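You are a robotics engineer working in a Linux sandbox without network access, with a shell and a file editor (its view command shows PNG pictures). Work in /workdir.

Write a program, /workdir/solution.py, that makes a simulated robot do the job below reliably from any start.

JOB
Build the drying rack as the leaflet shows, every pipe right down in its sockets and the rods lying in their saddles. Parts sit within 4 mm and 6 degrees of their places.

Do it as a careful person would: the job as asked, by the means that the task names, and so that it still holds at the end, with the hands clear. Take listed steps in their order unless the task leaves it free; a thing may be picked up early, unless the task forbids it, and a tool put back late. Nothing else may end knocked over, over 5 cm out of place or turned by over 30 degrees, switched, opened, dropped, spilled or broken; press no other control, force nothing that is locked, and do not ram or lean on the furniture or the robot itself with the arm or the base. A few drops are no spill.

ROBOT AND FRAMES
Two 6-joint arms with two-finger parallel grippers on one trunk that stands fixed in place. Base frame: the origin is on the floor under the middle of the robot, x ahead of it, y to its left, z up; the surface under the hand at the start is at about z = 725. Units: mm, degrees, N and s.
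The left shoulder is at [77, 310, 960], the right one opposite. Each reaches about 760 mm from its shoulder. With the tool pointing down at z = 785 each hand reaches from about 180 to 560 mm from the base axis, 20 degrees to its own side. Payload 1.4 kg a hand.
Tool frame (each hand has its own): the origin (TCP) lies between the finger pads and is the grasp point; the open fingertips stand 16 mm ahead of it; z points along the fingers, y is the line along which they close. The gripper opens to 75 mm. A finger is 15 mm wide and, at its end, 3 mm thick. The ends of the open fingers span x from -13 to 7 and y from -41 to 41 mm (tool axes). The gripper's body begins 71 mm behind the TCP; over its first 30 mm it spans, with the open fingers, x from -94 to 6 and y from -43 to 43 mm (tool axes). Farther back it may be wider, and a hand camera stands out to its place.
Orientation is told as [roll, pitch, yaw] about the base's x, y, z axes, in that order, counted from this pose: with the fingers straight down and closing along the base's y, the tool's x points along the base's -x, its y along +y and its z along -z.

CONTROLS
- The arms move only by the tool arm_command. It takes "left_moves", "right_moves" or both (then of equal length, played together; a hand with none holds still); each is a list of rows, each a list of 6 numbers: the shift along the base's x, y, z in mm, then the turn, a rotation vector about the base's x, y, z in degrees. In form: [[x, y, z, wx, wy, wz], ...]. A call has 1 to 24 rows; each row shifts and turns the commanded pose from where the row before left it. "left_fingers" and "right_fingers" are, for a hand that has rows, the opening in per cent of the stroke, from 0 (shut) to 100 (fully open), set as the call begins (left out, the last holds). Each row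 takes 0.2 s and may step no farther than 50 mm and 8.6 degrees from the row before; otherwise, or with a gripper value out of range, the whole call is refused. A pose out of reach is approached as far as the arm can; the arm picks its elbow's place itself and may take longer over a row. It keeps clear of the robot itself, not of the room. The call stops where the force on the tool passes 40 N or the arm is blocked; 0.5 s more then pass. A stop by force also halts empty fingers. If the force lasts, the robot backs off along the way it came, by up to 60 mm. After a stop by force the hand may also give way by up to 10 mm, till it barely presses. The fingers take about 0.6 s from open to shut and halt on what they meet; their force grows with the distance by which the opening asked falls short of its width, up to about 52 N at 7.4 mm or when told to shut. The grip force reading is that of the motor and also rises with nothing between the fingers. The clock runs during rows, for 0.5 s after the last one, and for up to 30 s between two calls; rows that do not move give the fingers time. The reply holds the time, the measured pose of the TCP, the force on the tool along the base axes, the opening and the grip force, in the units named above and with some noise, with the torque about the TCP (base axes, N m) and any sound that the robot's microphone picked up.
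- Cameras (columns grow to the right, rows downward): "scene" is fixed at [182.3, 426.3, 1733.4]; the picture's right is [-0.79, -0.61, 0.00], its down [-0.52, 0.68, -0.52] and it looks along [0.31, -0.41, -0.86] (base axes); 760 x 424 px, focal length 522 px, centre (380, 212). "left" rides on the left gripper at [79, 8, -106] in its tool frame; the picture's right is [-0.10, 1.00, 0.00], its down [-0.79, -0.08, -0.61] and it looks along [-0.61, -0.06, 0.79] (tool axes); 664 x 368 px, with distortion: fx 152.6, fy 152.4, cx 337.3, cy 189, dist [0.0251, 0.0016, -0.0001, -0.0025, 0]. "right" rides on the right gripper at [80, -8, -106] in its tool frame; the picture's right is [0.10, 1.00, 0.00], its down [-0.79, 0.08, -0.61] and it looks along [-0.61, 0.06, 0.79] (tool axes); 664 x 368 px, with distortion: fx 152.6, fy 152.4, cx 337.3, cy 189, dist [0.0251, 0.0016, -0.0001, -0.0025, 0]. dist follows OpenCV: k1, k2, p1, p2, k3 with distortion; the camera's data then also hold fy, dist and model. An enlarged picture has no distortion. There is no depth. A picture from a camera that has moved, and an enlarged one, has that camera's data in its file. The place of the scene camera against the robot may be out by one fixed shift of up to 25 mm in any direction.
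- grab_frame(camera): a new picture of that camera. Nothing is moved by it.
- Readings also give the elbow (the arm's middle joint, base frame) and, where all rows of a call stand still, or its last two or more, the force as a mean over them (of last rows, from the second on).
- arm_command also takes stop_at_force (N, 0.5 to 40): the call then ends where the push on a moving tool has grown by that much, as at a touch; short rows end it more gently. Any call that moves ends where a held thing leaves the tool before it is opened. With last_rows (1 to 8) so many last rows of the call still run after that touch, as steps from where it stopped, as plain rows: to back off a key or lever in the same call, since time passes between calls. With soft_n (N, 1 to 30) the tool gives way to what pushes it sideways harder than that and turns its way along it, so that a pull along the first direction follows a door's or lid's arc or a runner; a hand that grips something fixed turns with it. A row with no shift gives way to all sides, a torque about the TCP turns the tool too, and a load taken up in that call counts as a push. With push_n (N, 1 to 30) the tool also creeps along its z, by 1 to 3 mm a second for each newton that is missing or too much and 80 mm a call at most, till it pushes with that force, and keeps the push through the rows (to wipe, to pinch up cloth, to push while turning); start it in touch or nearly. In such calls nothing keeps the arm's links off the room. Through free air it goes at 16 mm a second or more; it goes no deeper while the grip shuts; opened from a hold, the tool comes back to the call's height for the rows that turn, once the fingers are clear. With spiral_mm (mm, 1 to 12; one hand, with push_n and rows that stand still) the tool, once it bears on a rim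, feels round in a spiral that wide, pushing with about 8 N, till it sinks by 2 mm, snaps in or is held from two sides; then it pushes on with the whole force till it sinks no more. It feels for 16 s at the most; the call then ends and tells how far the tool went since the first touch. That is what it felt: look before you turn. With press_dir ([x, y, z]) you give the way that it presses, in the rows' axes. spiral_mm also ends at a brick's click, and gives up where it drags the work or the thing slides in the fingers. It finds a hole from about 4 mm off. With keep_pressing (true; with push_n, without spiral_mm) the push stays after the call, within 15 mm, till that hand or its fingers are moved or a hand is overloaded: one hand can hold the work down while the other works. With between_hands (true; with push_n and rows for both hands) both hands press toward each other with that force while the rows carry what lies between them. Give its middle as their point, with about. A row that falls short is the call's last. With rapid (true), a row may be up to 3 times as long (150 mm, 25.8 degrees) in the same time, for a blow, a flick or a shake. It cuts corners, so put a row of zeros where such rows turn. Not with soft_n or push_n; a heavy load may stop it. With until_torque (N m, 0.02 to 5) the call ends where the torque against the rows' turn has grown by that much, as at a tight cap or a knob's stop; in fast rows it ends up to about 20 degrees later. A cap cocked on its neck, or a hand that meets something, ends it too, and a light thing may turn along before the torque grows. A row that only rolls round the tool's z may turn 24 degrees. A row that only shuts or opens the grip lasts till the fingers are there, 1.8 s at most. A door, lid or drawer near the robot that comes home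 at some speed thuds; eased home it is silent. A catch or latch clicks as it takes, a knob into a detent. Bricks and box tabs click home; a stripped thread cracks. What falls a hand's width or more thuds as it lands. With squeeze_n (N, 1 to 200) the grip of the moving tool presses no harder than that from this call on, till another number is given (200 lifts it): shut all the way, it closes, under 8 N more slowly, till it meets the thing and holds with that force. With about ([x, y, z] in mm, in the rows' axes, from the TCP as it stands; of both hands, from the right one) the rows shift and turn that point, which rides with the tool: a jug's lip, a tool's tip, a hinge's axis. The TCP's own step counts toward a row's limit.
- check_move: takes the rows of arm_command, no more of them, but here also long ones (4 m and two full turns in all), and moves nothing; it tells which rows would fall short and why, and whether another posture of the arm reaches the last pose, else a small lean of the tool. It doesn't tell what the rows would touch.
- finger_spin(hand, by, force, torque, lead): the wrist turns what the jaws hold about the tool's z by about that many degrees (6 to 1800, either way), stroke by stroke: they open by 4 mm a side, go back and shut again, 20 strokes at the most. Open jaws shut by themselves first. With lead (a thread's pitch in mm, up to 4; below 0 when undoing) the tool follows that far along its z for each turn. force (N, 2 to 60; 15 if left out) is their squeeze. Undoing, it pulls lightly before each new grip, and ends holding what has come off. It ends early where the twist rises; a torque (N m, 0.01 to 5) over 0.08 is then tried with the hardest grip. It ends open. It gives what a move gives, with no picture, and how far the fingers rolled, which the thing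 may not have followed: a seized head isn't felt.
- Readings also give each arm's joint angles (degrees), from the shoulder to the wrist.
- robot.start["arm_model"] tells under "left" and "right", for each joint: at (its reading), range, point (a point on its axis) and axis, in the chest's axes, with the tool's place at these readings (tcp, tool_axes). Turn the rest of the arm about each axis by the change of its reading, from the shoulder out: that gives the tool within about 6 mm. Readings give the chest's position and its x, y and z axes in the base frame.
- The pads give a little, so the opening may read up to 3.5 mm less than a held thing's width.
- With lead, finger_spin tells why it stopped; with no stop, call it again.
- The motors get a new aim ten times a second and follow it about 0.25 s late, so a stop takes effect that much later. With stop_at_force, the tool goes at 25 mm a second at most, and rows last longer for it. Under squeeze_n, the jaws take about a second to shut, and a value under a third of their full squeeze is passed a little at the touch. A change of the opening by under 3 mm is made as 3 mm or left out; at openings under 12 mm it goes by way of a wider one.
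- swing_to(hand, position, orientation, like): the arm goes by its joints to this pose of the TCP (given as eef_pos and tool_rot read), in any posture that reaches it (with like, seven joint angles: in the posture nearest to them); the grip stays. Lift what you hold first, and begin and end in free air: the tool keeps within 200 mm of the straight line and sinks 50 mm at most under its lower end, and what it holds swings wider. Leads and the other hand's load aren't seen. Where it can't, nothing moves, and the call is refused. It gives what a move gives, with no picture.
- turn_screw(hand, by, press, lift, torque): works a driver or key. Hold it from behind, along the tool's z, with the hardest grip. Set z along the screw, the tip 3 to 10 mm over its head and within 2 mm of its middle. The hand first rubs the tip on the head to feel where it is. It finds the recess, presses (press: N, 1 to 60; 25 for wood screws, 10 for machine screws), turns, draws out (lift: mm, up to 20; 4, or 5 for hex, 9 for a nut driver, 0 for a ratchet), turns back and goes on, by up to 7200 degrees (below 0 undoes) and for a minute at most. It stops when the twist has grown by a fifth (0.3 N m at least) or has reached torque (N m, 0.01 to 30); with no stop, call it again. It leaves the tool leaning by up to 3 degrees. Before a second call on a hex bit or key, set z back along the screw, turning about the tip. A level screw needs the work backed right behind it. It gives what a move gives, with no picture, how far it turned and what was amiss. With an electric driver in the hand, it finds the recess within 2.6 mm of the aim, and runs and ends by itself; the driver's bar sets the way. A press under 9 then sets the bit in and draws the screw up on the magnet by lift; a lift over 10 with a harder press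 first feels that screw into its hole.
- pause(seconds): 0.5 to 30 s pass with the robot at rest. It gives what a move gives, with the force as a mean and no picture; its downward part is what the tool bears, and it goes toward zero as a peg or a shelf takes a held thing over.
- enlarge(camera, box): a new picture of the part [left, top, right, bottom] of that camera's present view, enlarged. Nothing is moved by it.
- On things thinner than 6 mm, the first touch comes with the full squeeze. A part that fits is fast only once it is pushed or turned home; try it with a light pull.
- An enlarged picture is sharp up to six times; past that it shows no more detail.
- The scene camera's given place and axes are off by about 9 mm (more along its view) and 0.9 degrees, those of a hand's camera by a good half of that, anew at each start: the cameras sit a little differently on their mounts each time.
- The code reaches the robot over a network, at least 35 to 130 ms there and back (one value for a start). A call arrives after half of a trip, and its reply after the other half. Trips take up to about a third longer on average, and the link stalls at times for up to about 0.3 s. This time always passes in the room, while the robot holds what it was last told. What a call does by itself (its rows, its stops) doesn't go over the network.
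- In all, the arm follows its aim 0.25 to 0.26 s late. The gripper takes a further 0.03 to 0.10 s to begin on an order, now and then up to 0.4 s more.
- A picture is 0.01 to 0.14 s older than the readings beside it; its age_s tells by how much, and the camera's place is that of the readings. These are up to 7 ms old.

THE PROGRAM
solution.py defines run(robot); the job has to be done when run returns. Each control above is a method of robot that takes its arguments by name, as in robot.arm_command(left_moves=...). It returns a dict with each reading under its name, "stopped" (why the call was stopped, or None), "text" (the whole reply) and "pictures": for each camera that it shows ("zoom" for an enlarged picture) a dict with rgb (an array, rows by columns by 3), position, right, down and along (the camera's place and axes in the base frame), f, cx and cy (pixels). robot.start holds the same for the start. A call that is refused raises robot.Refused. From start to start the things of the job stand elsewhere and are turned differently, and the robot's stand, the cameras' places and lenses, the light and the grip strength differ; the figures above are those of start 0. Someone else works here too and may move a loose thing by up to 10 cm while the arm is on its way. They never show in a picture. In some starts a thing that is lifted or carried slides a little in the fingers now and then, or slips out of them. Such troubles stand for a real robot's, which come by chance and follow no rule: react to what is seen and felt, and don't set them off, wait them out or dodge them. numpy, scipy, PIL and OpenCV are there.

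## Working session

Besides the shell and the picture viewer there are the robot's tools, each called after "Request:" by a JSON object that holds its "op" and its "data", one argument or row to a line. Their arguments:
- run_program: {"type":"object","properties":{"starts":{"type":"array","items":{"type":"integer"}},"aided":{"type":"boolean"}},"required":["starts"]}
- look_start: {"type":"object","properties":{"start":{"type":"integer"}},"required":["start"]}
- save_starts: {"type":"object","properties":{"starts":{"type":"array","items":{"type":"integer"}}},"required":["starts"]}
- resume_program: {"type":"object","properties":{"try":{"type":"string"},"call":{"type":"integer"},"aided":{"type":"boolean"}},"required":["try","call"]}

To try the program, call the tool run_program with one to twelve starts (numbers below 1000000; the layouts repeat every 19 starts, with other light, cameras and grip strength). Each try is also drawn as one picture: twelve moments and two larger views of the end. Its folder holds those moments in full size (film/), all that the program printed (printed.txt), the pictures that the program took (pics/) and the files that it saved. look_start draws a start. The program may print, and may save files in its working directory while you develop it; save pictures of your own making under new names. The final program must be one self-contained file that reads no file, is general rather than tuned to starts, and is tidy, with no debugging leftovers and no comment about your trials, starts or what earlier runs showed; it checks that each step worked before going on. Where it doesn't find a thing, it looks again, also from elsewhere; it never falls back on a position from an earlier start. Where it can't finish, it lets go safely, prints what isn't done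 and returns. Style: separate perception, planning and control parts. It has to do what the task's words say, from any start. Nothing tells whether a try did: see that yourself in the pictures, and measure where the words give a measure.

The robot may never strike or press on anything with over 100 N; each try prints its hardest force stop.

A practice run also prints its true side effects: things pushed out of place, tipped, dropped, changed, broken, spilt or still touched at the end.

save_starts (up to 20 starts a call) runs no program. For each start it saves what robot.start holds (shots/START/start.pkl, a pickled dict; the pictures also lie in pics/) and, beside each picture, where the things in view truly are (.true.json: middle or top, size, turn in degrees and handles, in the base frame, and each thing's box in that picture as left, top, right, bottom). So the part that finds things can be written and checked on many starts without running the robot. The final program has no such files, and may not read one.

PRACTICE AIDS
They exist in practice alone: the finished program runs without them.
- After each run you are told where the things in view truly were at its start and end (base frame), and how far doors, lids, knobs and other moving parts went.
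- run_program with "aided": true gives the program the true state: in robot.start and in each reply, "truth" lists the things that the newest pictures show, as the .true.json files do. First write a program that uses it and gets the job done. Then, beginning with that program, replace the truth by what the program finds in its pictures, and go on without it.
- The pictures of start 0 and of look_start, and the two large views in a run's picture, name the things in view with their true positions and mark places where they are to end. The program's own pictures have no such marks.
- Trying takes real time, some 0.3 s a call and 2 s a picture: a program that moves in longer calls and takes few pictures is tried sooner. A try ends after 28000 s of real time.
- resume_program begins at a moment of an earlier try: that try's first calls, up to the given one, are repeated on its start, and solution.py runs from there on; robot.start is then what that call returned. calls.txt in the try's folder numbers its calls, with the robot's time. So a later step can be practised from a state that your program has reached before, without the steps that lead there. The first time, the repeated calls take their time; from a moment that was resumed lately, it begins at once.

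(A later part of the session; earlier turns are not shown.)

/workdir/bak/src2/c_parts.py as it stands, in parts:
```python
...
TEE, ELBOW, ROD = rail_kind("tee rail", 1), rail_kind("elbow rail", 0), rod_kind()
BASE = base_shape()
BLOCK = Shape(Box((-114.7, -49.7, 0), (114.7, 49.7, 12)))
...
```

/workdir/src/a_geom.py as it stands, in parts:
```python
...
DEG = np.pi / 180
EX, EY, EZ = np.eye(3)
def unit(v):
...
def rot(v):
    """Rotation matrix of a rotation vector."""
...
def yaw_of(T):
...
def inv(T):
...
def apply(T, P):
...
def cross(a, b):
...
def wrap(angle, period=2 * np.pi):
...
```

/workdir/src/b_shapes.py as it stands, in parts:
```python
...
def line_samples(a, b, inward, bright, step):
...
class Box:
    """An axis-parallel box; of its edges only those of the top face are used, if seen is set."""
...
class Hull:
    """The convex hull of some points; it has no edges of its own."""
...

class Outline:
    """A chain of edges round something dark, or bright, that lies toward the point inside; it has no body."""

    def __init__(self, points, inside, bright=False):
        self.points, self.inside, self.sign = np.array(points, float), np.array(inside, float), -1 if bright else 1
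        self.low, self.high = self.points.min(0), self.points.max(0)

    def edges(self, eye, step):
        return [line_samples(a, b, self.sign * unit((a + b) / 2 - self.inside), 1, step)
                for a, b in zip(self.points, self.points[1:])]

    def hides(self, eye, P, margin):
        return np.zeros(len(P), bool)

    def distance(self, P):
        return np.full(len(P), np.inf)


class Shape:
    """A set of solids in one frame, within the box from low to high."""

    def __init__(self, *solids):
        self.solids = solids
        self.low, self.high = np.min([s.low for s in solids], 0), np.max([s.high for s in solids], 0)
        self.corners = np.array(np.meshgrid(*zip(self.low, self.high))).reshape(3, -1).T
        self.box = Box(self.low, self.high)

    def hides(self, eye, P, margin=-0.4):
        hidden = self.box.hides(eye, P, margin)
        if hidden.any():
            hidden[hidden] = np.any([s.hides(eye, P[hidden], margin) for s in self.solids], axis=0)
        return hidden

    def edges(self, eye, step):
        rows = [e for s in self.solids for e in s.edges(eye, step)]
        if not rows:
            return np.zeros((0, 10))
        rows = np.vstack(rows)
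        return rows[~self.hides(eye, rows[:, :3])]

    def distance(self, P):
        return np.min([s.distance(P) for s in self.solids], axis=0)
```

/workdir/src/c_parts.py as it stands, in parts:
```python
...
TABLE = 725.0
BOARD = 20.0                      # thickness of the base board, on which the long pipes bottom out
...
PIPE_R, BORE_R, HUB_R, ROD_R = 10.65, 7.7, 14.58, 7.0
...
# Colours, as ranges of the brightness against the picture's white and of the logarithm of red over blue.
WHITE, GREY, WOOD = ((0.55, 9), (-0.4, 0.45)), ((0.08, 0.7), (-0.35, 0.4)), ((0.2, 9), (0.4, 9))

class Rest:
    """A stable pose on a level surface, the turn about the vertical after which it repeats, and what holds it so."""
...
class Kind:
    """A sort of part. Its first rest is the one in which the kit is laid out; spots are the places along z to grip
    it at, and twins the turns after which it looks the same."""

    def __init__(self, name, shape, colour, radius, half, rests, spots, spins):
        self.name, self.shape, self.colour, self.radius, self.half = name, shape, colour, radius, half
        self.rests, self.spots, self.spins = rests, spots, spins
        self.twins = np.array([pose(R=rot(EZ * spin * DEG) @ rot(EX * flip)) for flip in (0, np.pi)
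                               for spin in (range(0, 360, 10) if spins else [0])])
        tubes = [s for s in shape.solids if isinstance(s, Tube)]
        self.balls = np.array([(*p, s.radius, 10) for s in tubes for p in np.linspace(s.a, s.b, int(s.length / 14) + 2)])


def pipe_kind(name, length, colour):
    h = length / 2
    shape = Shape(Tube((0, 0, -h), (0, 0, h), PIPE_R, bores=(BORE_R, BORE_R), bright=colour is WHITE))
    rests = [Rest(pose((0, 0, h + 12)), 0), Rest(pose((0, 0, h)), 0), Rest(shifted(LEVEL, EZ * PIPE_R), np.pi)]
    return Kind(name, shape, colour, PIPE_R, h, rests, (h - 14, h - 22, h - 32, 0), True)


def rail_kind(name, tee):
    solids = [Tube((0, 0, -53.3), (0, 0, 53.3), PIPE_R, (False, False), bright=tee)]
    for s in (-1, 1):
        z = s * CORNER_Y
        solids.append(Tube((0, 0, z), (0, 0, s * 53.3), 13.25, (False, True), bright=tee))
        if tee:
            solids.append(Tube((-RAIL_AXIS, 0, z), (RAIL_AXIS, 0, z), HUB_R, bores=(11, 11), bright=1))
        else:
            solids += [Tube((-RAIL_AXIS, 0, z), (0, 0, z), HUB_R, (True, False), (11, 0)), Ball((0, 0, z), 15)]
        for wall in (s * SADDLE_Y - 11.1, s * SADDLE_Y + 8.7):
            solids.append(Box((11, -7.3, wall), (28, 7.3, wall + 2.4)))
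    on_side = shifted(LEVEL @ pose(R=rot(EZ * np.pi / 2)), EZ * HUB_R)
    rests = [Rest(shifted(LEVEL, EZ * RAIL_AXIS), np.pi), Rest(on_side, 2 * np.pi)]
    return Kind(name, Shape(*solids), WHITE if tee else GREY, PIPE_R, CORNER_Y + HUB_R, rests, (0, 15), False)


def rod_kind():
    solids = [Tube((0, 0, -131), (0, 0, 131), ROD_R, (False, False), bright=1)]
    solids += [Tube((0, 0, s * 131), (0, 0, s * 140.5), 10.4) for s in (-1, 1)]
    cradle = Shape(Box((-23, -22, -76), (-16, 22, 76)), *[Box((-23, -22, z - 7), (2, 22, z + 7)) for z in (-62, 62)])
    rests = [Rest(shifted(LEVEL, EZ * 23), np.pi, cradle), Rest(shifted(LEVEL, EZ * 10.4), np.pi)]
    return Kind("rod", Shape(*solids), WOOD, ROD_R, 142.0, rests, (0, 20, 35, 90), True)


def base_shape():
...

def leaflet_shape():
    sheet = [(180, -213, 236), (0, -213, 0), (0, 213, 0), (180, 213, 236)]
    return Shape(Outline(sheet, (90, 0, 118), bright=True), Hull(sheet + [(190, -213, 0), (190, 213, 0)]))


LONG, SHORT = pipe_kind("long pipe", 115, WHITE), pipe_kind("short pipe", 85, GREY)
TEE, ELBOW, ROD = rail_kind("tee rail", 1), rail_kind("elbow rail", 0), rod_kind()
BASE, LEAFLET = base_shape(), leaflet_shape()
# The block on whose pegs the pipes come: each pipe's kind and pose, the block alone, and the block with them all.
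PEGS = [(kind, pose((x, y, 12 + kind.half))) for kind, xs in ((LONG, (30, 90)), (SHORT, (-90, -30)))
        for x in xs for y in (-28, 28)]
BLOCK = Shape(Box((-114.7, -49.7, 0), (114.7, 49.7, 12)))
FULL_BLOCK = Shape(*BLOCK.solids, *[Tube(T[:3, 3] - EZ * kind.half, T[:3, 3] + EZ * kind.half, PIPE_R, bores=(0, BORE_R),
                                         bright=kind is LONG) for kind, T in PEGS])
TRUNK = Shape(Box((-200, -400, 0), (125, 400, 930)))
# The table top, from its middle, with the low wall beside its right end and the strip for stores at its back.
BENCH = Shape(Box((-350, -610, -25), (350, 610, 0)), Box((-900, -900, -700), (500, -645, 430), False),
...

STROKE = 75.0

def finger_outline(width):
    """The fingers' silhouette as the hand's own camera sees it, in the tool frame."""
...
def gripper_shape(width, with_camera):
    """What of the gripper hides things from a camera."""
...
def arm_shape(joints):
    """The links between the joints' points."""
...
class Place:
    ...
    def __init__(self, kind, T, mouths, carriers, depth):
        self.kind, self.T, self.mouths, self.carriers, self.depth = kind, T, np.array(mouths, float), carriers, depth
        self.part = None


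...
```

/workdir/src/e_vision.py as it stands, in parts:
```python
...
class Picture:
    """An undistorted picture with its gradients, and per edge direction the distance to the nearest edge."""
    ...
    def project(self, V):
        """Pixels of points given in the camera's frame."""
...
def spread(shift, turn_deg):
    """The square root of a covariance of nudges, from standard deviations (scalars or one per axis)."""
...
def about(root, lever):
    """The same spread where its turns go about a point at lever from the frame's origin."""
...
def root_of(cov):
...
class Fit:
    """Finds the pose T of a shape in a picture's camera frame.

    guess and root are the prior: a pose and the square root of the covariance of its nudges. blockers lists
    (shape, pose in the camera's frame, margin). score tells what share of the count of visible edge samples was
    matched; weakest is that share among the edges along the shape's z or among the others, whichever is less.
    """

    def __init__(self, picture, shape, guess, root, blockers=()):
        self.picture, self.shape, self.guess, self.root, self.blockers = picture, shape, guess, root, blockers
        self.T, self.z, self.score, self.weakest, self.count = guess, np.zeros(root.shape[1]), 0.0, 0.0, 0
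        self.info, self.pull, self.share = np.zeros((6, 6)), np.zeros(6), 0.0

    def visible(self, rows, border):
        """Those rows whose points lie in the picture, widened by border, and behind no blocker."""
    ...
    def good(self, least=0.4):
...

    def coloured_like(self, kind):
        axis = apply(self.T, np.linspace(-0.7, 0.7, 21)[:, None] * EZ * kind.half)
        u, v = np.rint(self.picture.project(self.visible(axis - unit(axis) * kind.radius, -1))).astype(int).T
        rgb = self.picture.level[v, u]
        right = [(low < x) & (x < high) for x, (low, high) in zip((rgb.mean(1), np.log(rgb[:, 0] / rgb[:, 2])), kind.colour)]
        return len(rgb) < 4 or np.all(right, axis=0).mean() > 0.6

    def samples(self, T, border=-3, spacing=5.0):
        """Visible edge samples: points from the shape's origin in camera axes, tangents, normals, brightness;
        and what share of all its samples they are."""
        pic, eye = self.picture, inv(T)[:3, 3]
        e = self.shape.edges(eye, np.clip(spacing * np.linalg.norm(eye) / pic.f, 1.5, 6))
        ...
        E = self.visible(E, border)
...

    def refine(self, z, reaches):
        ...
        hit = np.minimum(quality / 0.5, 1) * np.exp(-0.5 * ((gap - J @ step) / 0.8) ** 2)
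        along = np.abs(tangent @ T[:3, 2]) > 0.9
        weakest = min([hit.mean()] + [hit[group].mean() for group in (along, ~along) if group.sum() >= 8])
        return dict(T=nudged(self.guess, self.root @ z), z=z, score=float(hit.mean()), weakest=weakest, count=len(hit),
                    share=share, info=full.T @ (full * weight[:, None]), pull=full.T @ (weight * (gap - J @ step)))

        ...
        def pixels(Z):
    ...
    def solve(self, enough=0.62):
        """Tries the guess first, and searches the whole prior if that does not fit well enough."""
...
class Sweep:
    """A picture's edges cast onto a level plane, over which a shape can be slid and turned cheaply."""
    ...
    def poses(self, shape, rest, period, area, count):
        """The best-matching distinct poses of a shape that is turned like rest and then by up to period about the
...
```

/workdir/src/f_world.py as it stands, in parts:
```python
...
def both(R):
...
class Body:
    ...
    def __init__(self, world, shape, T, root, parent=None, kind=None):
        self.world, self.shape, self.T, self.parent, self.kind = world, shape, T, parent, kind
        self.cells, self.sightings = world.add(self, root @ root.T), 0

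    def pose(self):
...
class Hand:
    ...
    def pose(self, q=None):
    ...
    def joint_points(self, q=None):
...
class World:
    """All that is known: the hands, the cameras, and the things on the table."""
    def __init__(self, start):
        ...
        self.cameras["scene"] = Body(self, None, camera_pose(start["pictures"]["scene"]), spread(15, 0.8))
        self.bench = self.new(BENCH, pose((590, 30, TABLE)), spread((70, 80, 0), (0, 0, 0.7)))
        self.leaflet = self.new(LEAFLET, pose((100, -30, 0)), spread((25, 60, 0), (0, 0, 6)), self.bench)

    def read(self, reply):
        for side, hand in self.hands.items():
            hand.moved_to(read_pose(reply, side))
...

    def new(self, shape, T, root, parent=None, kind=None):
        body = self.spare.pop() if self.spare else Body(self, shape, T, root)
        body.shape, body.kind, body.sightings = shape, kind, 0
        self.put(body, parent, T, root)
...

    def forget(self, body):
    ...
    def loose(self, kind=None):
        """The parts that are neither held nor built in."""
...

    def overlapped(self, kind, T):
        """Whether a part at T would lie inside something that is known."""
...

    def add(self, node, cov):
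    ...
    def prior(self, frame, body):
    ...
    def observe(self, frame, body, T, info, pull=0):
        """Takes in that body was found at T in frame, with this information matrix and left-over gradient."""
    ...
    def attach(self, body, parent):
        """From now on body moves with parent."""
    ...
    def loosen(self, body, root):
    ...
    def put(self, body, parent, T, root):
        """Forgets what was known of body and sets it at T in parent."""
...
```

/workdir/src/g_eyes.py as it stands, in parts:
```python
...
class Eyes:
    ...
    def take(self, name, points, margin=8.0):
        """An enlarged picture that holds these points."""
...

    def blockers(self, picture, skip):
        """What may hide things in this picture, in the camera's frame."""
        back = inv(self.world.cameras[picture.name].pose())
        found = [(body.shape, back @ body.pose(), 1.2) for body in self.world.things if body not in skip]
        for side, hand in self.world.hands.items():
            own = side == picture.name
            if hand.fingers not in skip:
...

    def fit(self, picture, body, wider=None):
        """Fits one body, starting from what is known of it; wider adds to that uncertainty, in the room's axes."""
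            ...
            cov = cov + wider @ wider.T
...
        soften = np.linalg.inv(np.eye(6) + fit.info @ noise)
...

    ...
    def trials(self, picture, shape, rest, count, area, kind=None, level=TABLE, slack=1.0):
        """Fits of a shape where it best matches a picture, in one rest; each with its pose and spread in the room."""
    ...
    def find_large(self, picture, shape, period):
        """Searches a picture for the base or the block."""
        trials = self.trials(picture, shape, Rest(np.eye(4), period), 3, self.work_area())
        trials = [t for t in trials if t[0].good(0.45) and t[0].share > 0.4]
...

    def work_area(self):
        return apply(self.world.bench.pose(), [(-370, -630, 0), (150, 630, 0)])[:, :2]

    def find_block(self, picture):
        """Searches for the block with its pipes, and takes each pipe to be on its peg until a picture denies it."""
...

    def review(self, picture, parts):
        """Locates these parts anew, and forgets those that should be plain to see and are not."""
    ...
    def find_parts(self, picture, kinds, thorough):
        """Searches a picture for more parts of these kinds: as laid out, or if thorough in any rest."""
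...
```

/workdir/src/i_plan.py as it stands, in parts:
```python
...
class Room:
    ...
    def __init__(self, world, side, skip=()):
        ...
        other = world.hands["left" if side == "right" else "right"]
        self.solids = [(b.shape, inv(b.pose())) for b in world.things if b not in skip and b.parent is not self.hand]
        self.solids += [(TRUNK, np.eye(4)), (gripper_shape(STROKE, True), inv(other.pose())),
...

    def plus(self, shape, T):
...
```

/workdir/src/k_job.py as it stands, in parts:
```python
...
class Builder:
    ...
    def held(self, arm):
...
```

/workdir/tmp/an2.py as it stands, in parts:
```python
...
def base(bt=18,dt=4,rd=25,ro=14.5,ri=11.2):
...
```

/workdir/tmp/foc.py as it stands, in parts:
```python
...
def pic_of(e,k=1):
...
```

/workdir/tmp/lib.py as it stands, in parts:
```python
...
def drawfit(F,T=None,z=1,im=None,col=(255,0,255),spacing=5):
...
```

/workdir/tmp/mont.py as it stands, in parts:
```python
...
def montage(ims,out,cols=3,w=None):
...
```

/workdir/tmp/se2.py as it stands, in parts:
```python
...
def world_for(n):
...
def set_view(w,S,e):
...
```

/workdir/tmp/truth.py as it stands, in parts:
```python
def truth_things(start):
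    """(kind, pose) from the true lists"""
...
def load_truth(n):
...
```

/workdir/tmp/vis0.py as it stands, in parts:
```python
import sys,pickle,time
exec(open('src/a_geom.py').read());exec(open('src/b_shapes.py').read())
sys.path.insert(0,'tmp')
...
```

View /workdir/tmp/se4_9.png

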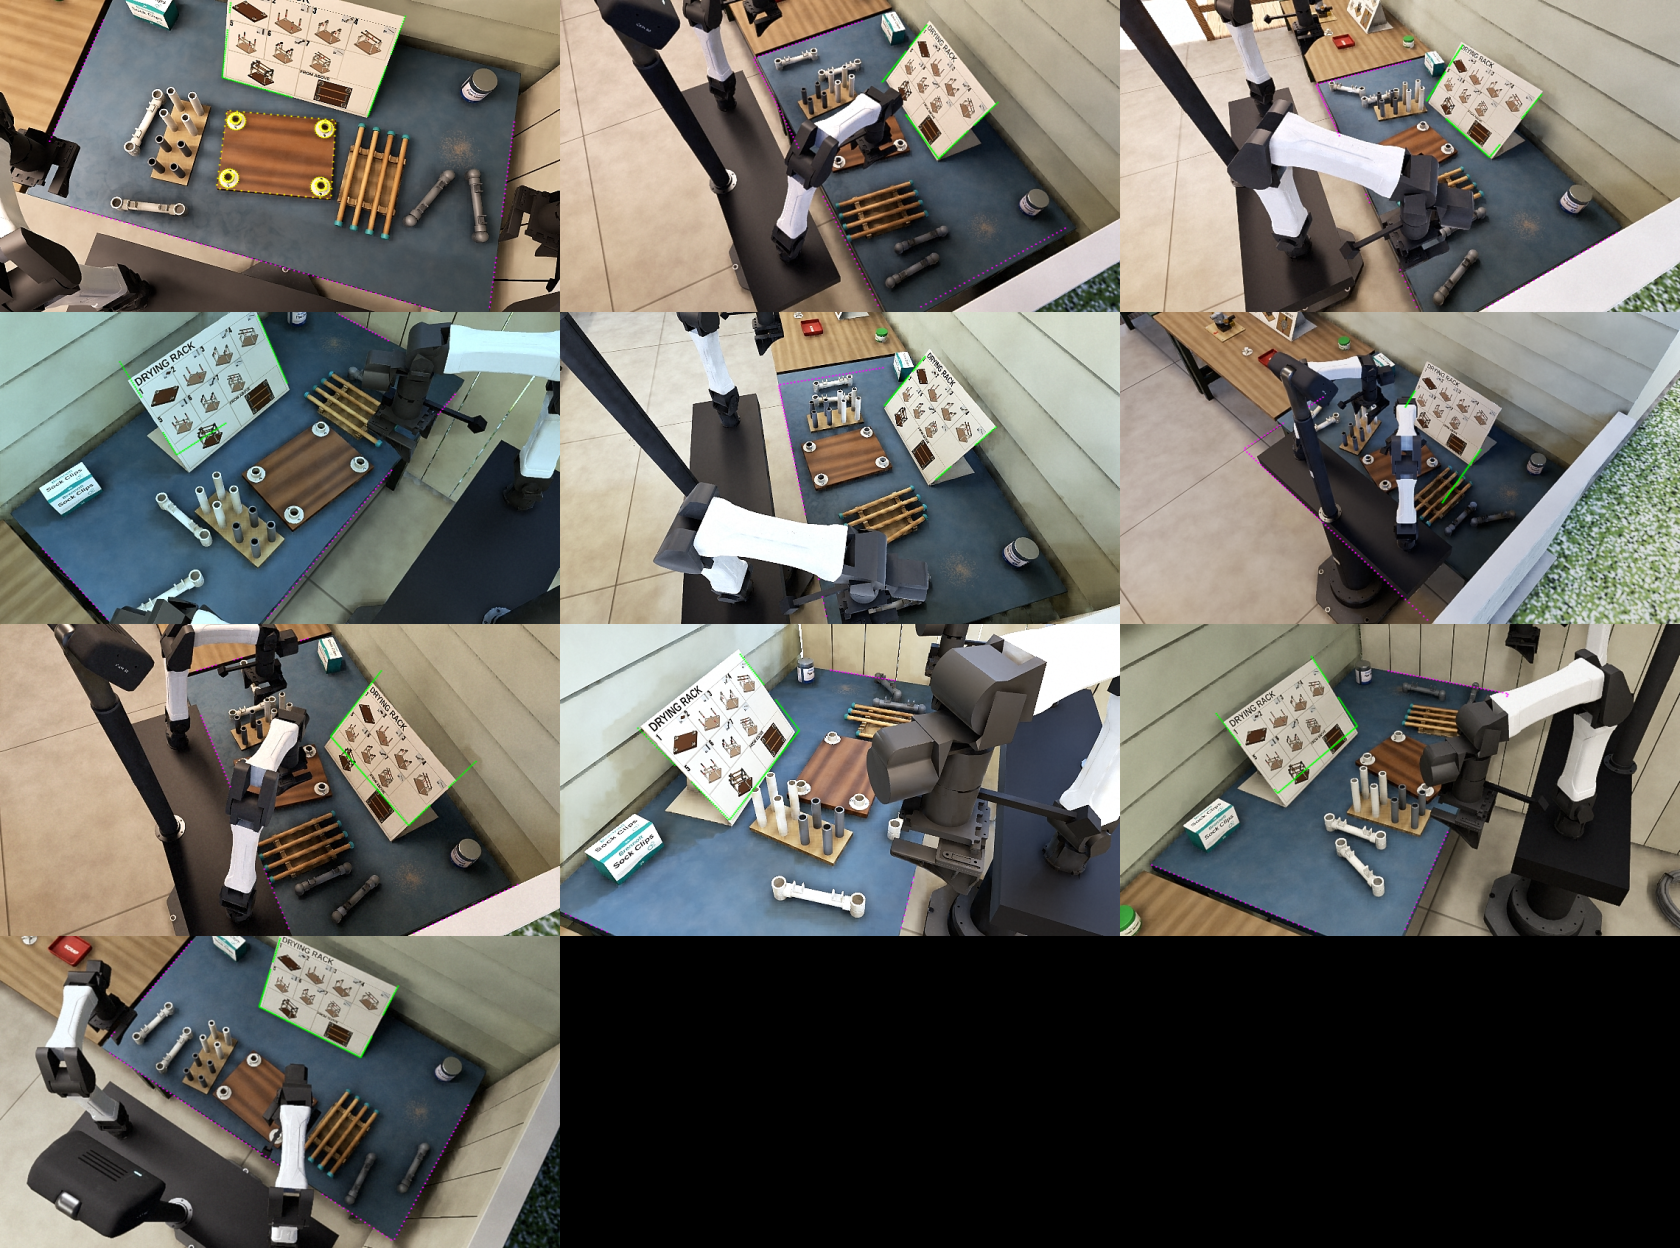

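```bash
cd /workdir; python3 - <<'E'
p='src/c_parts.py';s=open(p).read()
a=s.index('def leaflet_shape');b=s.index('LONG, SHORT = ')
s=s[:a]+s[b:]
s=s.replace('BASE, LEAFLET = base_shape(), leaflet_shape()','BASE = base_shape()')
a=s.index('# The table top, from');b=s.index('STROKE = 75.0')
s=s[:a]+'''# Kept out of: the low wall by the table's right end, and the leaning leaflet and the stores behind the kit.
WALL = Shape(Box((-400, -400, 0), (1200, 0, 1180)))
BACK = Shape(Hull([(x, y, TABLE + z) for x, z in ((0, 0), (170, 260), (500, 260), (500, 0)) for y in (-900, 900)]))
WORK_AREA = np.array([(150, -700), (800, 700)])

'''+s[b:]
open(p,'w').write(s)
p='src/b_shapes.py';s=open(p).read()
a=s.index('class Outline:');b=s.index('class Shape:')
s=s[:a]+'''class Outline:
    """A chain of edges round something dark that lies toward the point inside; it has no body."""

    def __init__(self, points, inside):
        self.points, self.inside = np.array(points, float), np.array(inside, float)
        self.low, self.high = self.points.min(0), self.points.max(0)

    def edges(self, eye, step):
        return [line_samples(a, b, unit((a + b) / 2 - self.inside), 1, step)
                for a, b in zip(self.points, self.points[1:])]

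    def hides(self, eye, P, margin):
        return np.zeros(len(P), bool)


'''+s[b:]
open(p,'w').write(s)
p='src/f_world.py';s=open(p).read()
a=s.index('        self.bench = ');b=s.index('\n    def read(self')
s=s[:a]+'''        self.right_end, self.back_end = min(-455, start["right_eef_pos"][1] - 60), 0
'''+s[b:]
s=s.replace('''    def overlapped(self''','''    def fixtures(self):
        """The shapes and poses of what stands still. There is room beside and behind whatever lies on the table."""
        for body in self.things:
            if body.parent is None and body.sightings > 1:
                corners = apply(body.pose(), body.shape.corners)
                self.right_end = min(self.right_end, corners[:, 1].min() - 58)
                self.back_end = max(self.back_end, corners[:, 0].max() + 25)
        return self.holders + [(TRUNK, np.eye(4)), (WALL, pose(EY * self.right_end)), (BACK, pose(EX * max(self.back_end, 560)))]

    def overlapped(self''')
open(p,'w').write(s)
p='src/g_eyes.py';s=open(p).read()
a=s.index('    def work_area(');b=s.index('    def find_block')
s=s[:a]+s[b:]
s=s.replace('self.work_area()','WORK_AREA');open(p,'w').write(s)
p='src/i_plan.py';s=open(p).read()
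s=s.replace('''        self.solids = [(b.shape, inv(b.pose())) for b in world.things if b not in skip and b.parent is not self.hand]
        self.solids += [(TRUNK, np.eye(4)), (gripper_shape(STROKE, True), inv(other.pose())),
                        (arm_shape(other.joint_points()), np.eye(4))]
''','''        solids = [(b.shape, b.pose()) for b in world.things if b not in skip and b.parent is not self.hand]
        solids += [(gripper_shape(STROKE, True), other.pose()), (arm_shape(other.joint_points()), np.eye(4))]
        self.solids = [(shape, inv(T)) for shape, T in solids + world.fixtures()]
''');open(p,'w').write(s)
E
cd tmp; cat > se4.py <<'E'
from lib import *
for n in map(int,sys.argv[1:]):
    st=pickle.load(open(f'/workdir/shots/{n}/start.pkl','rb'))
    class R: start=st
    w=World(st);E=Eyes(R,w);p=Picture(st['pictures']['scene']);p.name='scene';base,parts=truth_things(load_truth(n));t=time.process_time()
    tr=E.trials(p,BASE,Rest(np.eye(4),np.pi),3,WORK_AREA)
    print(n,[(np.linalg.norm(T[:3,3]-base[:3,3]).round(),round(wrap(yaw_of(T)-yaw_of(base),np.pi)/DEG),round(f.score,2),round(f.weakest,2),round(f.share,2)) for f,T,r in tr],f'{time.process_time()-t:.1f}s',flush=True)
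E
python3 se4.py 0 12 13 4 7 2 6 | sed 's/np.float64//g'
```

```text
0 [((13.0), -1, 0.68, (0.0), 1.0)] 2.6s
12 [((24.0), 0, 0.73, (0.06), 1.0)] 2.3s
13 [((14.0), -1, 0.65, (0.0), 1.0)] 2.3s
4 [((11.0), 1, 0.65, (0.0), 1.0)] 2.3s
7 [((18.0), 0, 0.64, (0.02), 0.79)] 2.3s
2 [((6.0), 1, 0.62, (0.0), 1.0)] 2.4s
6 [((19.0), -1, 0.7, (0.05), 1.0)] 2.3s
```

```bash
cd /workdir; python3 - <<'E'
p='src/e_vision.py';s=open(p).read()
s=s.replace('''        along = np.abs(tangent @ T[:3, 2]) > 0.9
        weakest = min([hit.mean()] + [hit[group].mean() for group in (along, ~along) if group.sum() >= 8])
''','''        along = np.abs(tangent @ T[:3, np.argmax(self.shape.high - self.shape.low)]) > 0.9
        weakest = min([hit.mean()] + [hit[group].mean() for group in (along, ~along) if group.sum() >= 12])
''').replace("among the edges along the shape's z or","among the edges along the shape's length or")
open(p,'w').write(s)
E
cd tmp; python3 se4.py 0 1 3 5 8 10 11 14 15 16 17 18| sed 's/np.float64//g' & cat > se5.py <<'E'
from se2 import *
NEED={LONG:4,SHORT:4,TEE:2,ELBOW:2,ROD:4}
for n in map(int,sys.argv[1:]):
    LOG,S,w,E=world_for(n);base,parts=truth_things(load_truth(n));w.base=w.new(BASE,base,spread(0,0));t=time.process_time();out=f'{n}'
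    for e in LOG[3:]:
        cov=w.cov;p=set_view(w,S,e);w.cov=cov;h=w.hands[e['name']];c=np.r_[h.cells,h.camera.cells];w.cov[c]=0;w.cov[:,c]=0;w.cov[np.ix_(h.cells[9:],h.cells[9:])]=h.REST**2
        E.review(p,w.loose())
        if not w.block: E.find_block(p)
        E.find_parts(p,[k for k in (TEE,ELBOW,ROD) if sum(b.sightings>1 for b in w.loose(k))<NEED[k]],False)
        out+=' | '+' '.join(k.name[0]+''.join(str(b.sightings) for b in w.loose(k)) for k in NEED)
    err=[(b.kind.name[0],round(d)) for b in w.loose() for d in [min(np.linalg.norm(b.pose()[:3,3]-T[:3,3]) for k,T in parts if k is b.kind)] if d>4]
    print(out,err,f'{time.process_time()-t:.0f}s',flush=True)
E
python3 se5.py 0 1 2 3 4 5 7 11 12 16 17; wait
```

```text
0 | l1111 s1111 t1 e r | l1211 s1112 t21 e r11 | l1211 s1112 t21 e r111111 | l1211 s1112 t21 e11 r11222 [('r', 1024), ('r', 848), ('r', 40)] 17s
0 [((13.0), -1, 0.68, (0.66), 1.0)] 2.1s
1 [((14.0), -2, 0.75, (0.72), 0.56)] 2.2s
3 [] 2.0s
5 [] 2.1s
8 [((29.0), 0, 0.71, (0.66), 1.0)] 2.0s
10 [] 2.0s
11 [] 2.1s
14 [((40.0), -1, 0.6, (0.58), 0.55)] 2.2s
15 [((30.0), 1, 0.69, (0.67), 0.35)] 2.1s
16 [((17.0), 1, 0.61, (0.61), 0.72)] 2.0s
17 [((5.0), 0, 0.62, (0.62), 0.6)] 2.1s
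18 [((33.0), 0, 0.66, (0.64), 0.57)] 2.2s
1 | l1111 s1111 t1 e r | l1112 s2222 t21 e r | l1112 s2222 t21 e r1111 | l1112 s2222 t21 e11 r2222 [('r', 40)] 14s
2 | l1111 s1111 t e r | l2222 s2211 t11 e r1 | l2222 s2211 t11 e11 r11111 | l2222 s2211 t11 e22 r11111 [('r', 822), ('r', 39)] 16s
3 | l1111 s1111 t1 e r | l2211 s2222 t21 e r1 | l2211 s2222 t21 e1 r11111 | l2211 s2222 t21 e211 r12222 [('r', 836), ('r', 40), ('e', 306)] 17s
4 | l1111 s1111 t e r | l2222 s222 t11 e r1 | l2222 s222 t11 e1 r11111 | l2222 s222 t11 e1 r11111 [('r', 415), ('r', 40)] 20s
5 | l1111 s1111 t1 e r1 | l1212 s1111 t21 e r1 | l1212 s1111 t21 e1 r11111 | l1212 s1111 t21 e21 r12222 [('r', 389), ('r', 39)] 18s
7 | l1111 s01 t1 e r | l2222 s12 t21 e r | l2222 s12 t21 e1 r1111 | l2222 s12 t21 e21 r2122 [('r', 40)] 18s
11 | l1111 s1111 t1 e r | l1211 s2222 t21 e r | l1221 s2222 t21 e r1111 | l1221 s2222 t21 e11 r2222 [('r', 40)] 16s
12 | l1111 s1111 t11 e r1 | l1111 s1111 t21 e r1 | l1111 s1111 t21 e1 r111 | l1111 s1111 t21 e11 r1221 [('r', 412), ('r', 41)] 18s
16 | l1111 s1111 t1 e r1 | l2222 s2222 t211 e r | l2222 s2222 t211 e1 r1111 | l2222 s2222 t211 e21 r1111 [('t', 144), ('r', 40)] 17s
17 | l1111 s1111 t1 e1 r1 | l2212 s1222 t21 e1 r | l2212 s1222 t21 e1111 r1111 | l2212 s1222 t21 e1221 r1111 [('e', 469), ('e', 167), ('r', 41)] 16s
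```

```bash
cd /workdir/tmp; cat > se6.py <<'E'
from se2 import *
NEED={LONG:4,SHORT:4,TEE:2,ELBOW:2,ROD:4}
ims=[]
for a in sys.argv[1:]:
    n,show=map(int,a.split(':'))
    LOG,S,w,E=world_for(n);base,parts=truth_things(load_truth(n));w.base=w.new(BASE,base,spread(0,0))
    for i,e in enumerate(LOG[3:4+show]):
        cov=w.cov;p=set_view(w,S,e);w.cov=cov;h=w.hands[e['name']];c=np.r_[h.cells,h.camera.cells];w.cov[c]=0;w.cov[:,c]=0;w.cov[np.ix_(h.cells[9:],h.cells[9:])]=h.REST**2
        E.review(p,w.loose())
        if not w.block: E.find_block(p)
        E.find_parts(p,[k for k in (TEE,ELBOW,ROD) if sum(b.sightings>1 for b in w.loose(k))<NEED[k]],False)
    im=p.rgb.copy()
    for b in w.loose():
        f=E.fit(p,b)
        if f.count: drawfit(f,im=im,spacing=7);u=p.project(f.T[:3,3]).astype(int);cv2.putText(im,f'{b.kind.name[0]}{f.score*100:.0f}/{f.weakest*100:.0f}',(int(u[0]),int(u[1])),0,.4,(255,255,0),1)
    ims.append(im)
montage(ims,'m.png',2)
E
python3 se6.py 17:3 3:3 16:1 7:0 4:3 2:1
```

```text
(no output)
```

View /workdir/tmp/m.png

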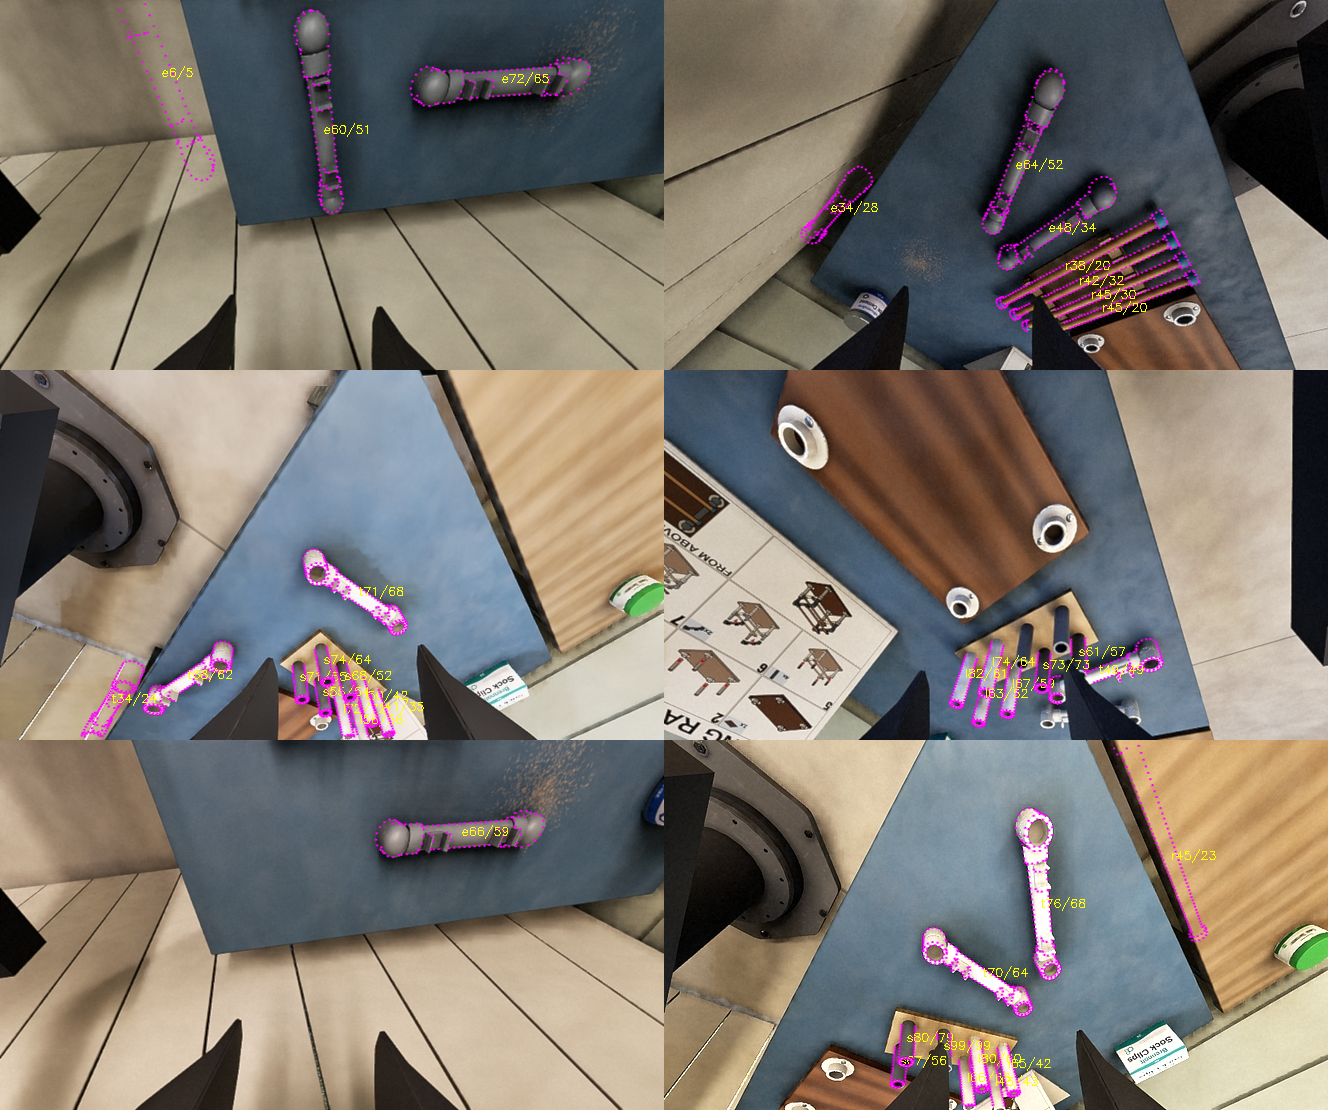

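```bash
cd /workdir; python3 - <<'E'
p='src/c_parts.py';s=open(p).read()
s=s.replace('WHITE, GREY, WOOD = ((0.55, 9), (-0.4, 0.45)), ((0.08, 0.7), (-0.35, 0.4)), ((0.2, 9), (0.4, 9))',
 'WHITE, GREY = ((0.55, 9), (-0.45, 0.45)), ((0.05, 0.7), (-0.8, 0.4))\nWOOD, TEAL = ((0.2, 9), (0.35, 9)), ((0, 9), (-9, 0))')
s=s.replace('''    """A sort of part. Its first rest is the one in which the kit is laid out; spots are the places along z to grip
    it at, and twins the turns after which it looks the same."""

    def __init__(self, name, shape, colour, radius, half, rests, spots, spins):
        self.name, self.shape, self.colour, self.radius, self.half = name, shape, colour, radius, half
''','''    """A sort of part. colours are those of its middle and its ends; its first rest is the one in which the kit is
    laid out; spots are the places along z to grip it at, and twins the turns after which it looks the same."""

    def __init__(self, name, shape, colours, radius, half, rests, spots, spins):
        self.name, self.shape, self.colours, self.radius, self.half = name, shape, colours, radius, half
''')
s=s.replace('Kind(name, shape, colour, PIPE_R,','Kind(name, shape, [colour], PIPE_R,').replace('WHITE if tee else GREY, PIPE_R','[WHITE if tee else GREY], PIPE_R').replace('Shape(*solids), WOOD, ROD_R','Shape(*solids), [WOOD, TEAL], ROD_R')
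s=s.replace('colours are those of its middle and its ends;','colours are those of its middle and of any end caps;')
s=s.replace('''        self.part = None
''','''        self.part, self.home = None, T
''')
open(p,'w').write(s)

p='src/e_vision.py';s=open(p).read()
a=s.index('    def coloured_like');b=s.index('    def samples(')
s=s[:a]+'''    def coloured_like(self, kind):
        for colour, along in zip(kind.colours, (np.linspace(0.05, 0.7, 10), np.linspace(0.945, 0.975, 3))):
            axis = apply(self.T, np.r_[-along, along][:, None] * EZ * kind.half)
            u, v = np.rint(self.picture.project(self.visible(axis - unit(axis) * kind.radius, -1))).astype(int).T
            rgb = self.picture.level[v, u]
            right = [(low < x) & (x < high) for x, (low, high) in zip((rgb.mean(1), np.log(rgb[:, 0] / rgb[:, 2])), colour)]
            if np.all(right, axis=0).sum() <= 0.6 * len(rgb):
                return False
        return True

'''+s[b:]
open(p,'w').write(s)

p='src/f_world.py';s=open(p).read()
s=s.replace('self.cells, self.sightings = world.add(self, root @ root.T), 0','self.cells, self.seen_from, self.holder = world.add(self, root @ root.T), set(), None')
s=s.replace('body.shape, body.kind, body.sightings = shape, kind, 0','body.shape, body.kind, body.seen_from, body.holder = shape, kind, set(), None')
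s=s.replace('body.sightings > 1','len(body.seen_from) > 1')
s=s.replace('''        return self.holders + [(TRUNK, np.eye(4)), (WALL, pose(EY * self.right_end)), (BACK, pose(EX * max(self.back_end, 560)))]
''','''        return self.holders + [(b.holder, b.pose()) for b in self.things if b.holder] + [
            (TRUNK, np.eye(4)), (WALL, pose(EY * self.right_end)), (BACK, pose(EX * max(self.back_end, 560)))]
''')
s=s.replace('''    def fixtures(self):''','''    def held(self, hand):
        return next((b for b in self.things if b.parent is hand), None)

    def lacking(self, views):
        """The kinds of which the kit has more parts than have been seen from so many sides."""
        return [kind for kind, count in KIT.items()
                if sum(b.kind is kind and len(b.seen_from) >= views for b in self.things) < count]

    def doubt(self, body):
        """How body may have moved unseen in its parent's frame: slid in the jaws, rocked in its socket, or been pushed."""
        if isinstance(body.parent, Hand):
            axis = body.T[:3, 2]
            turns = np.array([np.r_[0, 0, 0, EY * 6 * DEG], np.r_[0, 0, 0, axis * (not body.kind.spins) * 6 * DEG]]).T
            slides = np.array([np.r_[axis * 7, 0, 0, 0], np.r_[cross(axis, EY) * 2.5, 0, 0, 0]]).T
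            return np.hstack([slides, about(turns, -body.T[:3, 3])])
        return spread((1.5, 1.5, 2), 1.5) if body.parent else spread((9, 9, 0), (0, 0, 5))

    def fixtures(self):''')
open(p,'w').write(s)
p='src/c_parts.py';s=open(p).read()
s=s.replace('BASE = base_shape()\n','KIT = {LONG: 4, SHORT: 4, TEE: 2, ELBOW: 2, ROD: 4}\nBASE = base_shape()\n');open(p,'w').write(s)

p='src/g_eyes.py';s=open(p).read()
a=s.index('    def fit(self');
s=s[:a]+'''    def fit(self, picture, body, doubt=None):
        """Fits one body, starting from what is known of it; doubt adds to that uncertainty, in its parent's axes."""
        camera = self.world.cameras[picture.name]
        guess, cov = self.world.prior(camera, body)
        far = np.linalg.norm(guess[:3, 3])
        deep = np.r_[unit(guess[:3, 3]) * 0.003 * far, 0, 0, 0]
        noise = spread(0.12 + 0.00015 * far, 0.12) ** 2 + np.outer(deep, deep)
        if doubt is not None:
            doubt = both((guess @ inv(body.T))[:3, :3]) @ doubt
            cov = cov + doubt @ doubt.T
        fit = Fit(picture, body.shape, guess, root_of(cov + noise), self.blockers(picture, [body])).solve()
        soften = np.linalg.inv(np.eye(6) + fit.info @ noise)
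        fit.info, fit.pull = soften @ fit.info, soften @ fit.pull
        return fit

    def accept(self, fit, body):
        camera = self.world.cameras[fit.picture.name]
        self.world.observe(camera, body, fit.T, fit.info, fit.pull)
        body.seen_from.add((fit.picture.name, *np.rint(fit.picture.read[:3, 3] / 60)))

    def locate(self, picture, body, least=0.36):
        """Updates what is known of a body. True if it was seen, False if it is missing, None if it is hidden."""
        fit = self.fit(picture, body)
        if fit.count >= 25 and not (fit.good(0.6) and fit.weakest > 0.45 and fit.z @ fit.z < 16):
            doubt = self.world.doubt(body)
            moved = self.fit(picture, body, doubt)
            if moved.good(least) and moved.count > 0.7 * fit.count and (
                    moved.score + moved.weakest + 0.004 * (fit.z @ fit.z - moved.z @ moved.z) > fit.score + fit.weakest + 0.12):
                self.world.loosen(body, doubt)
                fit = moved
        if fit.good(least):
            self.accept(fit, body)
            return True
        return False if fit.share > 0.6 or fit.count > 120 else None

    def look(self, name, bodies, points=None):
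        """Locates the bodies in one new picture of them, or of the points; tells for each what locate does."""
        if points is None:
            points = np.vstack([apply(body.pose(), body.shape.corners) for body in bodies])
        picture = self.take(name, points)
        return [self.locate(picture, body) for body in bodies]

    def shown(self, name, points):
        """The share of these points that a camera would see past the arms."""
        camera, lens = self.world.cameras[name].pose(), self.lenses[name]
        uv = self.pixels(name, points)
        clear = (uv > 0).all(1) & (uv < lens["rgb"].shape[1::-1]).all(1)
        for shape, T, margin in self.blockers(name, self.world.things):
            clear &= ~shape.hides(inv(T)[:3, 3], apply(inv(camera @ T), points), margin)
        return clear.mean()

    def see_fingers(self, side):
        """Finds how a hand's camera sits, from the outline of its fingers."""
        fingers = self.world.hands[side].fingers
        fingers.shape = finger_outline(fingers.parent.width)
        fit = self.fit(self.take(side, apply(fingers.pose(), fingers.shape.corners)), fingers)
        if fit.good(0.5):
            self.accept(fit, fingers)
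        return fit.good(0.5)


# ======================================================================================
# Perception 4: searching pictures for things whose places are not known.
# ======================================================================================

class Finder:
    def __init__(self, eyes):
        self.eyes, self.world = eyes, eyes.world

    def scan(self, name, points, kinds=(), thorough=False):
        """Checks all that is known in a new picture of the points, and searches it for the base and for these kinds."""
        world, picture = self.world, self.eyes.take(name, points)
        if world.base is None or self.eyes.locate(picture, world.base) is False:
            self.find_base(picture)
        if world.base is None:
            return
        if world.block:
            self.eyes.locate(picture, world.block)
        self.review(picture, world.loose())
        if world.block is None and (LONG in kinds or SHORT in kinds):
            self.find_block(picture)
        self.find_parts(picture, [k for k in kinds if thorough or k not in (LONG, SHORT)], thorough)

    def review(self, picture, parts):
        """Locates these parts anew; forgets and returns those that should be plain to see and are not."""
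        gone = [part for part in parts if self.eyes.locate(picture, part, 0.33) is False]
        for part in gone:
            self.world.forget(part)
        return gone

    def trials(self, picture, shape, rest, count, area, kind=None, level=TABLE, slack=1.0):
        """Fits of a shape where it best matches a picture, in one rest; each with its prior pose and spread."""
        world, camera = self.world, self.world.cameras[picture.name].pose()
        sweep, found = Sweep(picture, camera, level + rest.T[2, 3], 6 if kind else 8), []
        root = spread((7, 7, slack), (slack, slack, 3 * (rest.period > 0))) if kind else spread((12, 12, 0), (0, 0, 3))
        for T in sweep.poses(shape, rest.T, rest.period, area, count):
            if not (kind and world.overlapped(kind, T)):
                body = world.new(shape, T, root)
                found.append((self.eyes.fit(picture, body), T, root))
                world.forget(body)
        return found

    def best_trial(self, picture, shape, period):
        trials = self.trials(picture, shape, Rest(np.eye(4), period), 3, WORK_AREA)
        return max([t for t in trials if t[0].good(0.5) and t[0].share > 0.4], key=lambda t: t[0].score, default=None)

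    def find_base(self, picture):
        world, base = self.world, self.world.base
        things, world.things = world.things, [b for b in world.things if not base or base not in (b, b.parent)]
        found, world.things = self.best_trial(picture, BASE, np.pi), things
        if found:
            fit, T, root = found
            if base is None:
                base = world.base = world.new(BASE, T, root)
            if T[:3, 0] @ base.T[:3, 0] < 0:
                T = T @ pose(R=rot(EZ * np.pi))
            world.put(base, None, T, root)
            self.eyes.locate(picture, base)

    def find_block(self, picture):
        """Searches for the block with its pipes, and takes each pipe to be on its peg until a picture denies it."""
        world, found = self.world, self.best_trial(picture, FULL_BLOCK, 2 * np.pi)
        if found:
            fit, T, root = found
            world.block = world.new(BLOCK, T, root)
            self.eyes.accept(fit, world.block)
            pipes = [world.new(kind.shape, T, spread((0.7, 0.7, 0.5), (0.7, 0.7, 0)), world.block, kind) for kind, T in PEGS]
            for pipe in pipes:
                world.attach(pipe, None)
            self.review(picture, pipes)

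    def find_parts(self, picture, kinds, thorough):
        """Searches a picture for more parts of these kinds: as laid out, or if thorough in any rest."""
        world, trials = self.world, []
        board = apply(world.base.pose(), BASE.corners)[:, :2]
        for kind in kinds:
            searches = [(kind.rests[0], TABLE, 1.0, WORK_AREA)]
            if thorough:
                searches += [(rest, TABLE, 5.0, WORK_AREA) for rest in kind.rests[1:]]
                searches += [(rest, TABLE + BOARD, 5.0, (board.min(0), board.max(0))) for rest in kind.rests[-2:]]
            for rest, level, slack, area in searches:
                count = 4 + len([b for b in world.things if b.kind is kind])
                trials += [(*t, kind, rest) for t in self.trials(picture, kind.shape, rest, count, area, kind, level, slack)]
        camera = world.cameras[picture.name].pose()
        for fit, T, root, kind, rest in sorted(trials, key=lambda t: -t[0].score - t[0].weakest):
            if fit.good(0.4) and fit.share > 0.6 and fit.coloured_like(kind) and not world.overlapped(kind, camera @ fit.T):
                part = world.new(kind.shape, T, root, None, kind)
                part.holder = rest.holder
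                self.eyes.accept(fit, part)


'''
s=s.replace('''    def blockers(self, picture, skip):
        """What may hide things in this picture, in the camera's frame."""
        back = inv(self.world.cameras[picture.name].pose())''','''    def blockers(self, name, skip):
        """What may hide things from a camera, in its frame."""
        back = inv(self.world.cameras[name].pose())''').replace('own = side == picture.name','own = side == name').replace('self.blockers(picture, [body])','self.blockers(picture.name, [body])')
open(p,'w').write(s)
E
cd tmp; cat > se5.py <<'E'
from se2 import *
for n in map(int,sys.argv[1:]):
    LOG,S,w,E=world_for(n);base,parts=truth_things(load_truth(n));F=Finder(E);t=time.process_time();out=f'{n}'
    for e in [LOG[1],LOG[0],LOG[2]]+LOG[3:]:
        if not w.lacking(2): break
        cov=w.cov
        if e['name']=='scene':
            for s,h in w.hands.items(): h.q=e['q'][s]
            p=pic_of(e);p.name='scene'
        else:
            p=set_view(w,S,e);w.cov=cov;h=w.hands[e['name']];c=np.r_[h.cells,h.camera.cells];w.cov[c]=0;w.cov[:,c]=0;w.cov[np.ix_(h.cells[9:],h.cells[9:])]=h.REST**2
        E.take=lambda *a:p
        F.scan(e['name'],None,w.lacking(2))
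        out+=' | '+'B'*bool(w.base)+' '.join(k.name[0]+''.join(str(len(b.seen_from)) for b in w.loose(k)) for k in KIT)
    err=[(b.kind.name[0],round(d)) for b in w.loose() for d in [min(np.linalg.norm(b.pose()[:3,3]-T[:3,3]) for k,T in parts if k is b.kind)] if d>4]
    print(out,err,f'{time.process_time()-t:.0f}s',flush=True)
E
python3 se5.py 0 1 2 3 4 5 & python3 se5.py 7 11 12 16 17; wait
```

```text
0 | Bl1111 s1111 t1 e r111 | Bl1111 s1111 t1 e r1111 | Bl1111 s1111 t1 e r1111 | Bl2222 s2222 t2 e r1111 | Bl2322 s2223 t31 e r1111 | Bl2322 s2223 t31 e r2222 | Bl2322 s2223 t31 e11 r333 [('r', 12), ('r', 39)] 31s
7 | Bl s t e r | Bl s t e r | Bl1111 s1111 t11 e r | Bl2222 s2122 t22 e r | Bl3333 s3233 t33 e r | Bl3333 s3233 t33 e r | Bl3333 s3233 t33 e11 r [] 35s
11 | l s t e r | l s t e r | l s t e r | Bl1111 s1111 t1 e r | Bl1211 s2222 t21 e r | Bl1221 s2222 t21 e r1111 | Bl1221 s2222 t21 e11 r2222 [('r', 40)] 25s
1 | Bl1111 s1111 t11 e11 r1111 | Bl1111 s1111 t11 e11 r1111 | Bl1111 s1111 t11 e11 r1111 | Bl2222 s2222 t12 e11 r1111 | Bl2223 s3333 t23 e11 r1111 | Bl2223 s3333 t23 e11 r2222 | Bl2223 s3333 t23 e22 r3333 [('r', 41)] 32s
2 | l s t e r | l s t e r | l s t e r | Bl1111 s1111 t e r | Bl2222 s2211 t11 e r | Bl2222 s2211 t11 e r | Bl2222 s2211 t11 e11 r [] 26s
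12 | Bl1111 s1111 t11 e1 r1 | Bl1111 s1111 t11 e11 r1111 | Bl1111 s1111 t11 e11 r1111 | Bl2222 s2222 t22 e11 r1111 | Bl2222 s2222 t23 e11 r1111 | Bl3222 s2222 t23 e1 r22 | Bl3222 s2222 t23 e1 r331 [('r', 5), ('r', 45), ('r', 5), ('e', 5)] 34s
16 | Bl1111 s1111 t e r | Bl1111 s1111 t e r | Bl1111 s1111 t1 e r | Bl2222 s2222 t11 e r | Bl3333 s3333 t22 e r1 | Bl3333 s3333 t22 e1 r11 | Bl3333 s3333 t22 e21 r11 [('r', 981)] 30s
3 | Bl s t1 e r11 | Bl s t1 e r11 | Bl s t11 e r11 | Bl s t21 e r11 | Bl s t32 e r11 | Bl s t32 e1 r1111 | Bl s t32 e21 r12221 [('r', 5), ('r', 40)] 58s
17 | Bl1111 s1111 t1 e r | Bl1111 s1111 t1 e1 r | Bl1111 s1111 t11 e1 r | Bl2222 s2222 t21 e1 r | Bl3323 s2333 t32 e1 r | Bl3323 s2333 t32 e21 r | Bl3323 s2333 t32 e32 r [] 28s
4 | Bl1110 s1111 t e11 r1 | Bl1110 s1111 t e11 r11 | Bl1111 s1111 t11 e11 r11 | Bl2222 s2222 t2 e11 r11 | Bl3333 s3333 t31 e11 r11 | Bl3333 s3333 t31 e22 r22 | Bl3333 s3333 t31 e32 r22 [('r', 40)] 35s
5 | l s t e r | l s t e r | l s t e r | Bl1111 s1111 t1 e r1 | Bl1212 s1111 t21 e r1 | Bl1212 s1111 t21 e1 r111 | Bl1212 s1111 t21 e21 r122 [('r', 389)] 28s
```

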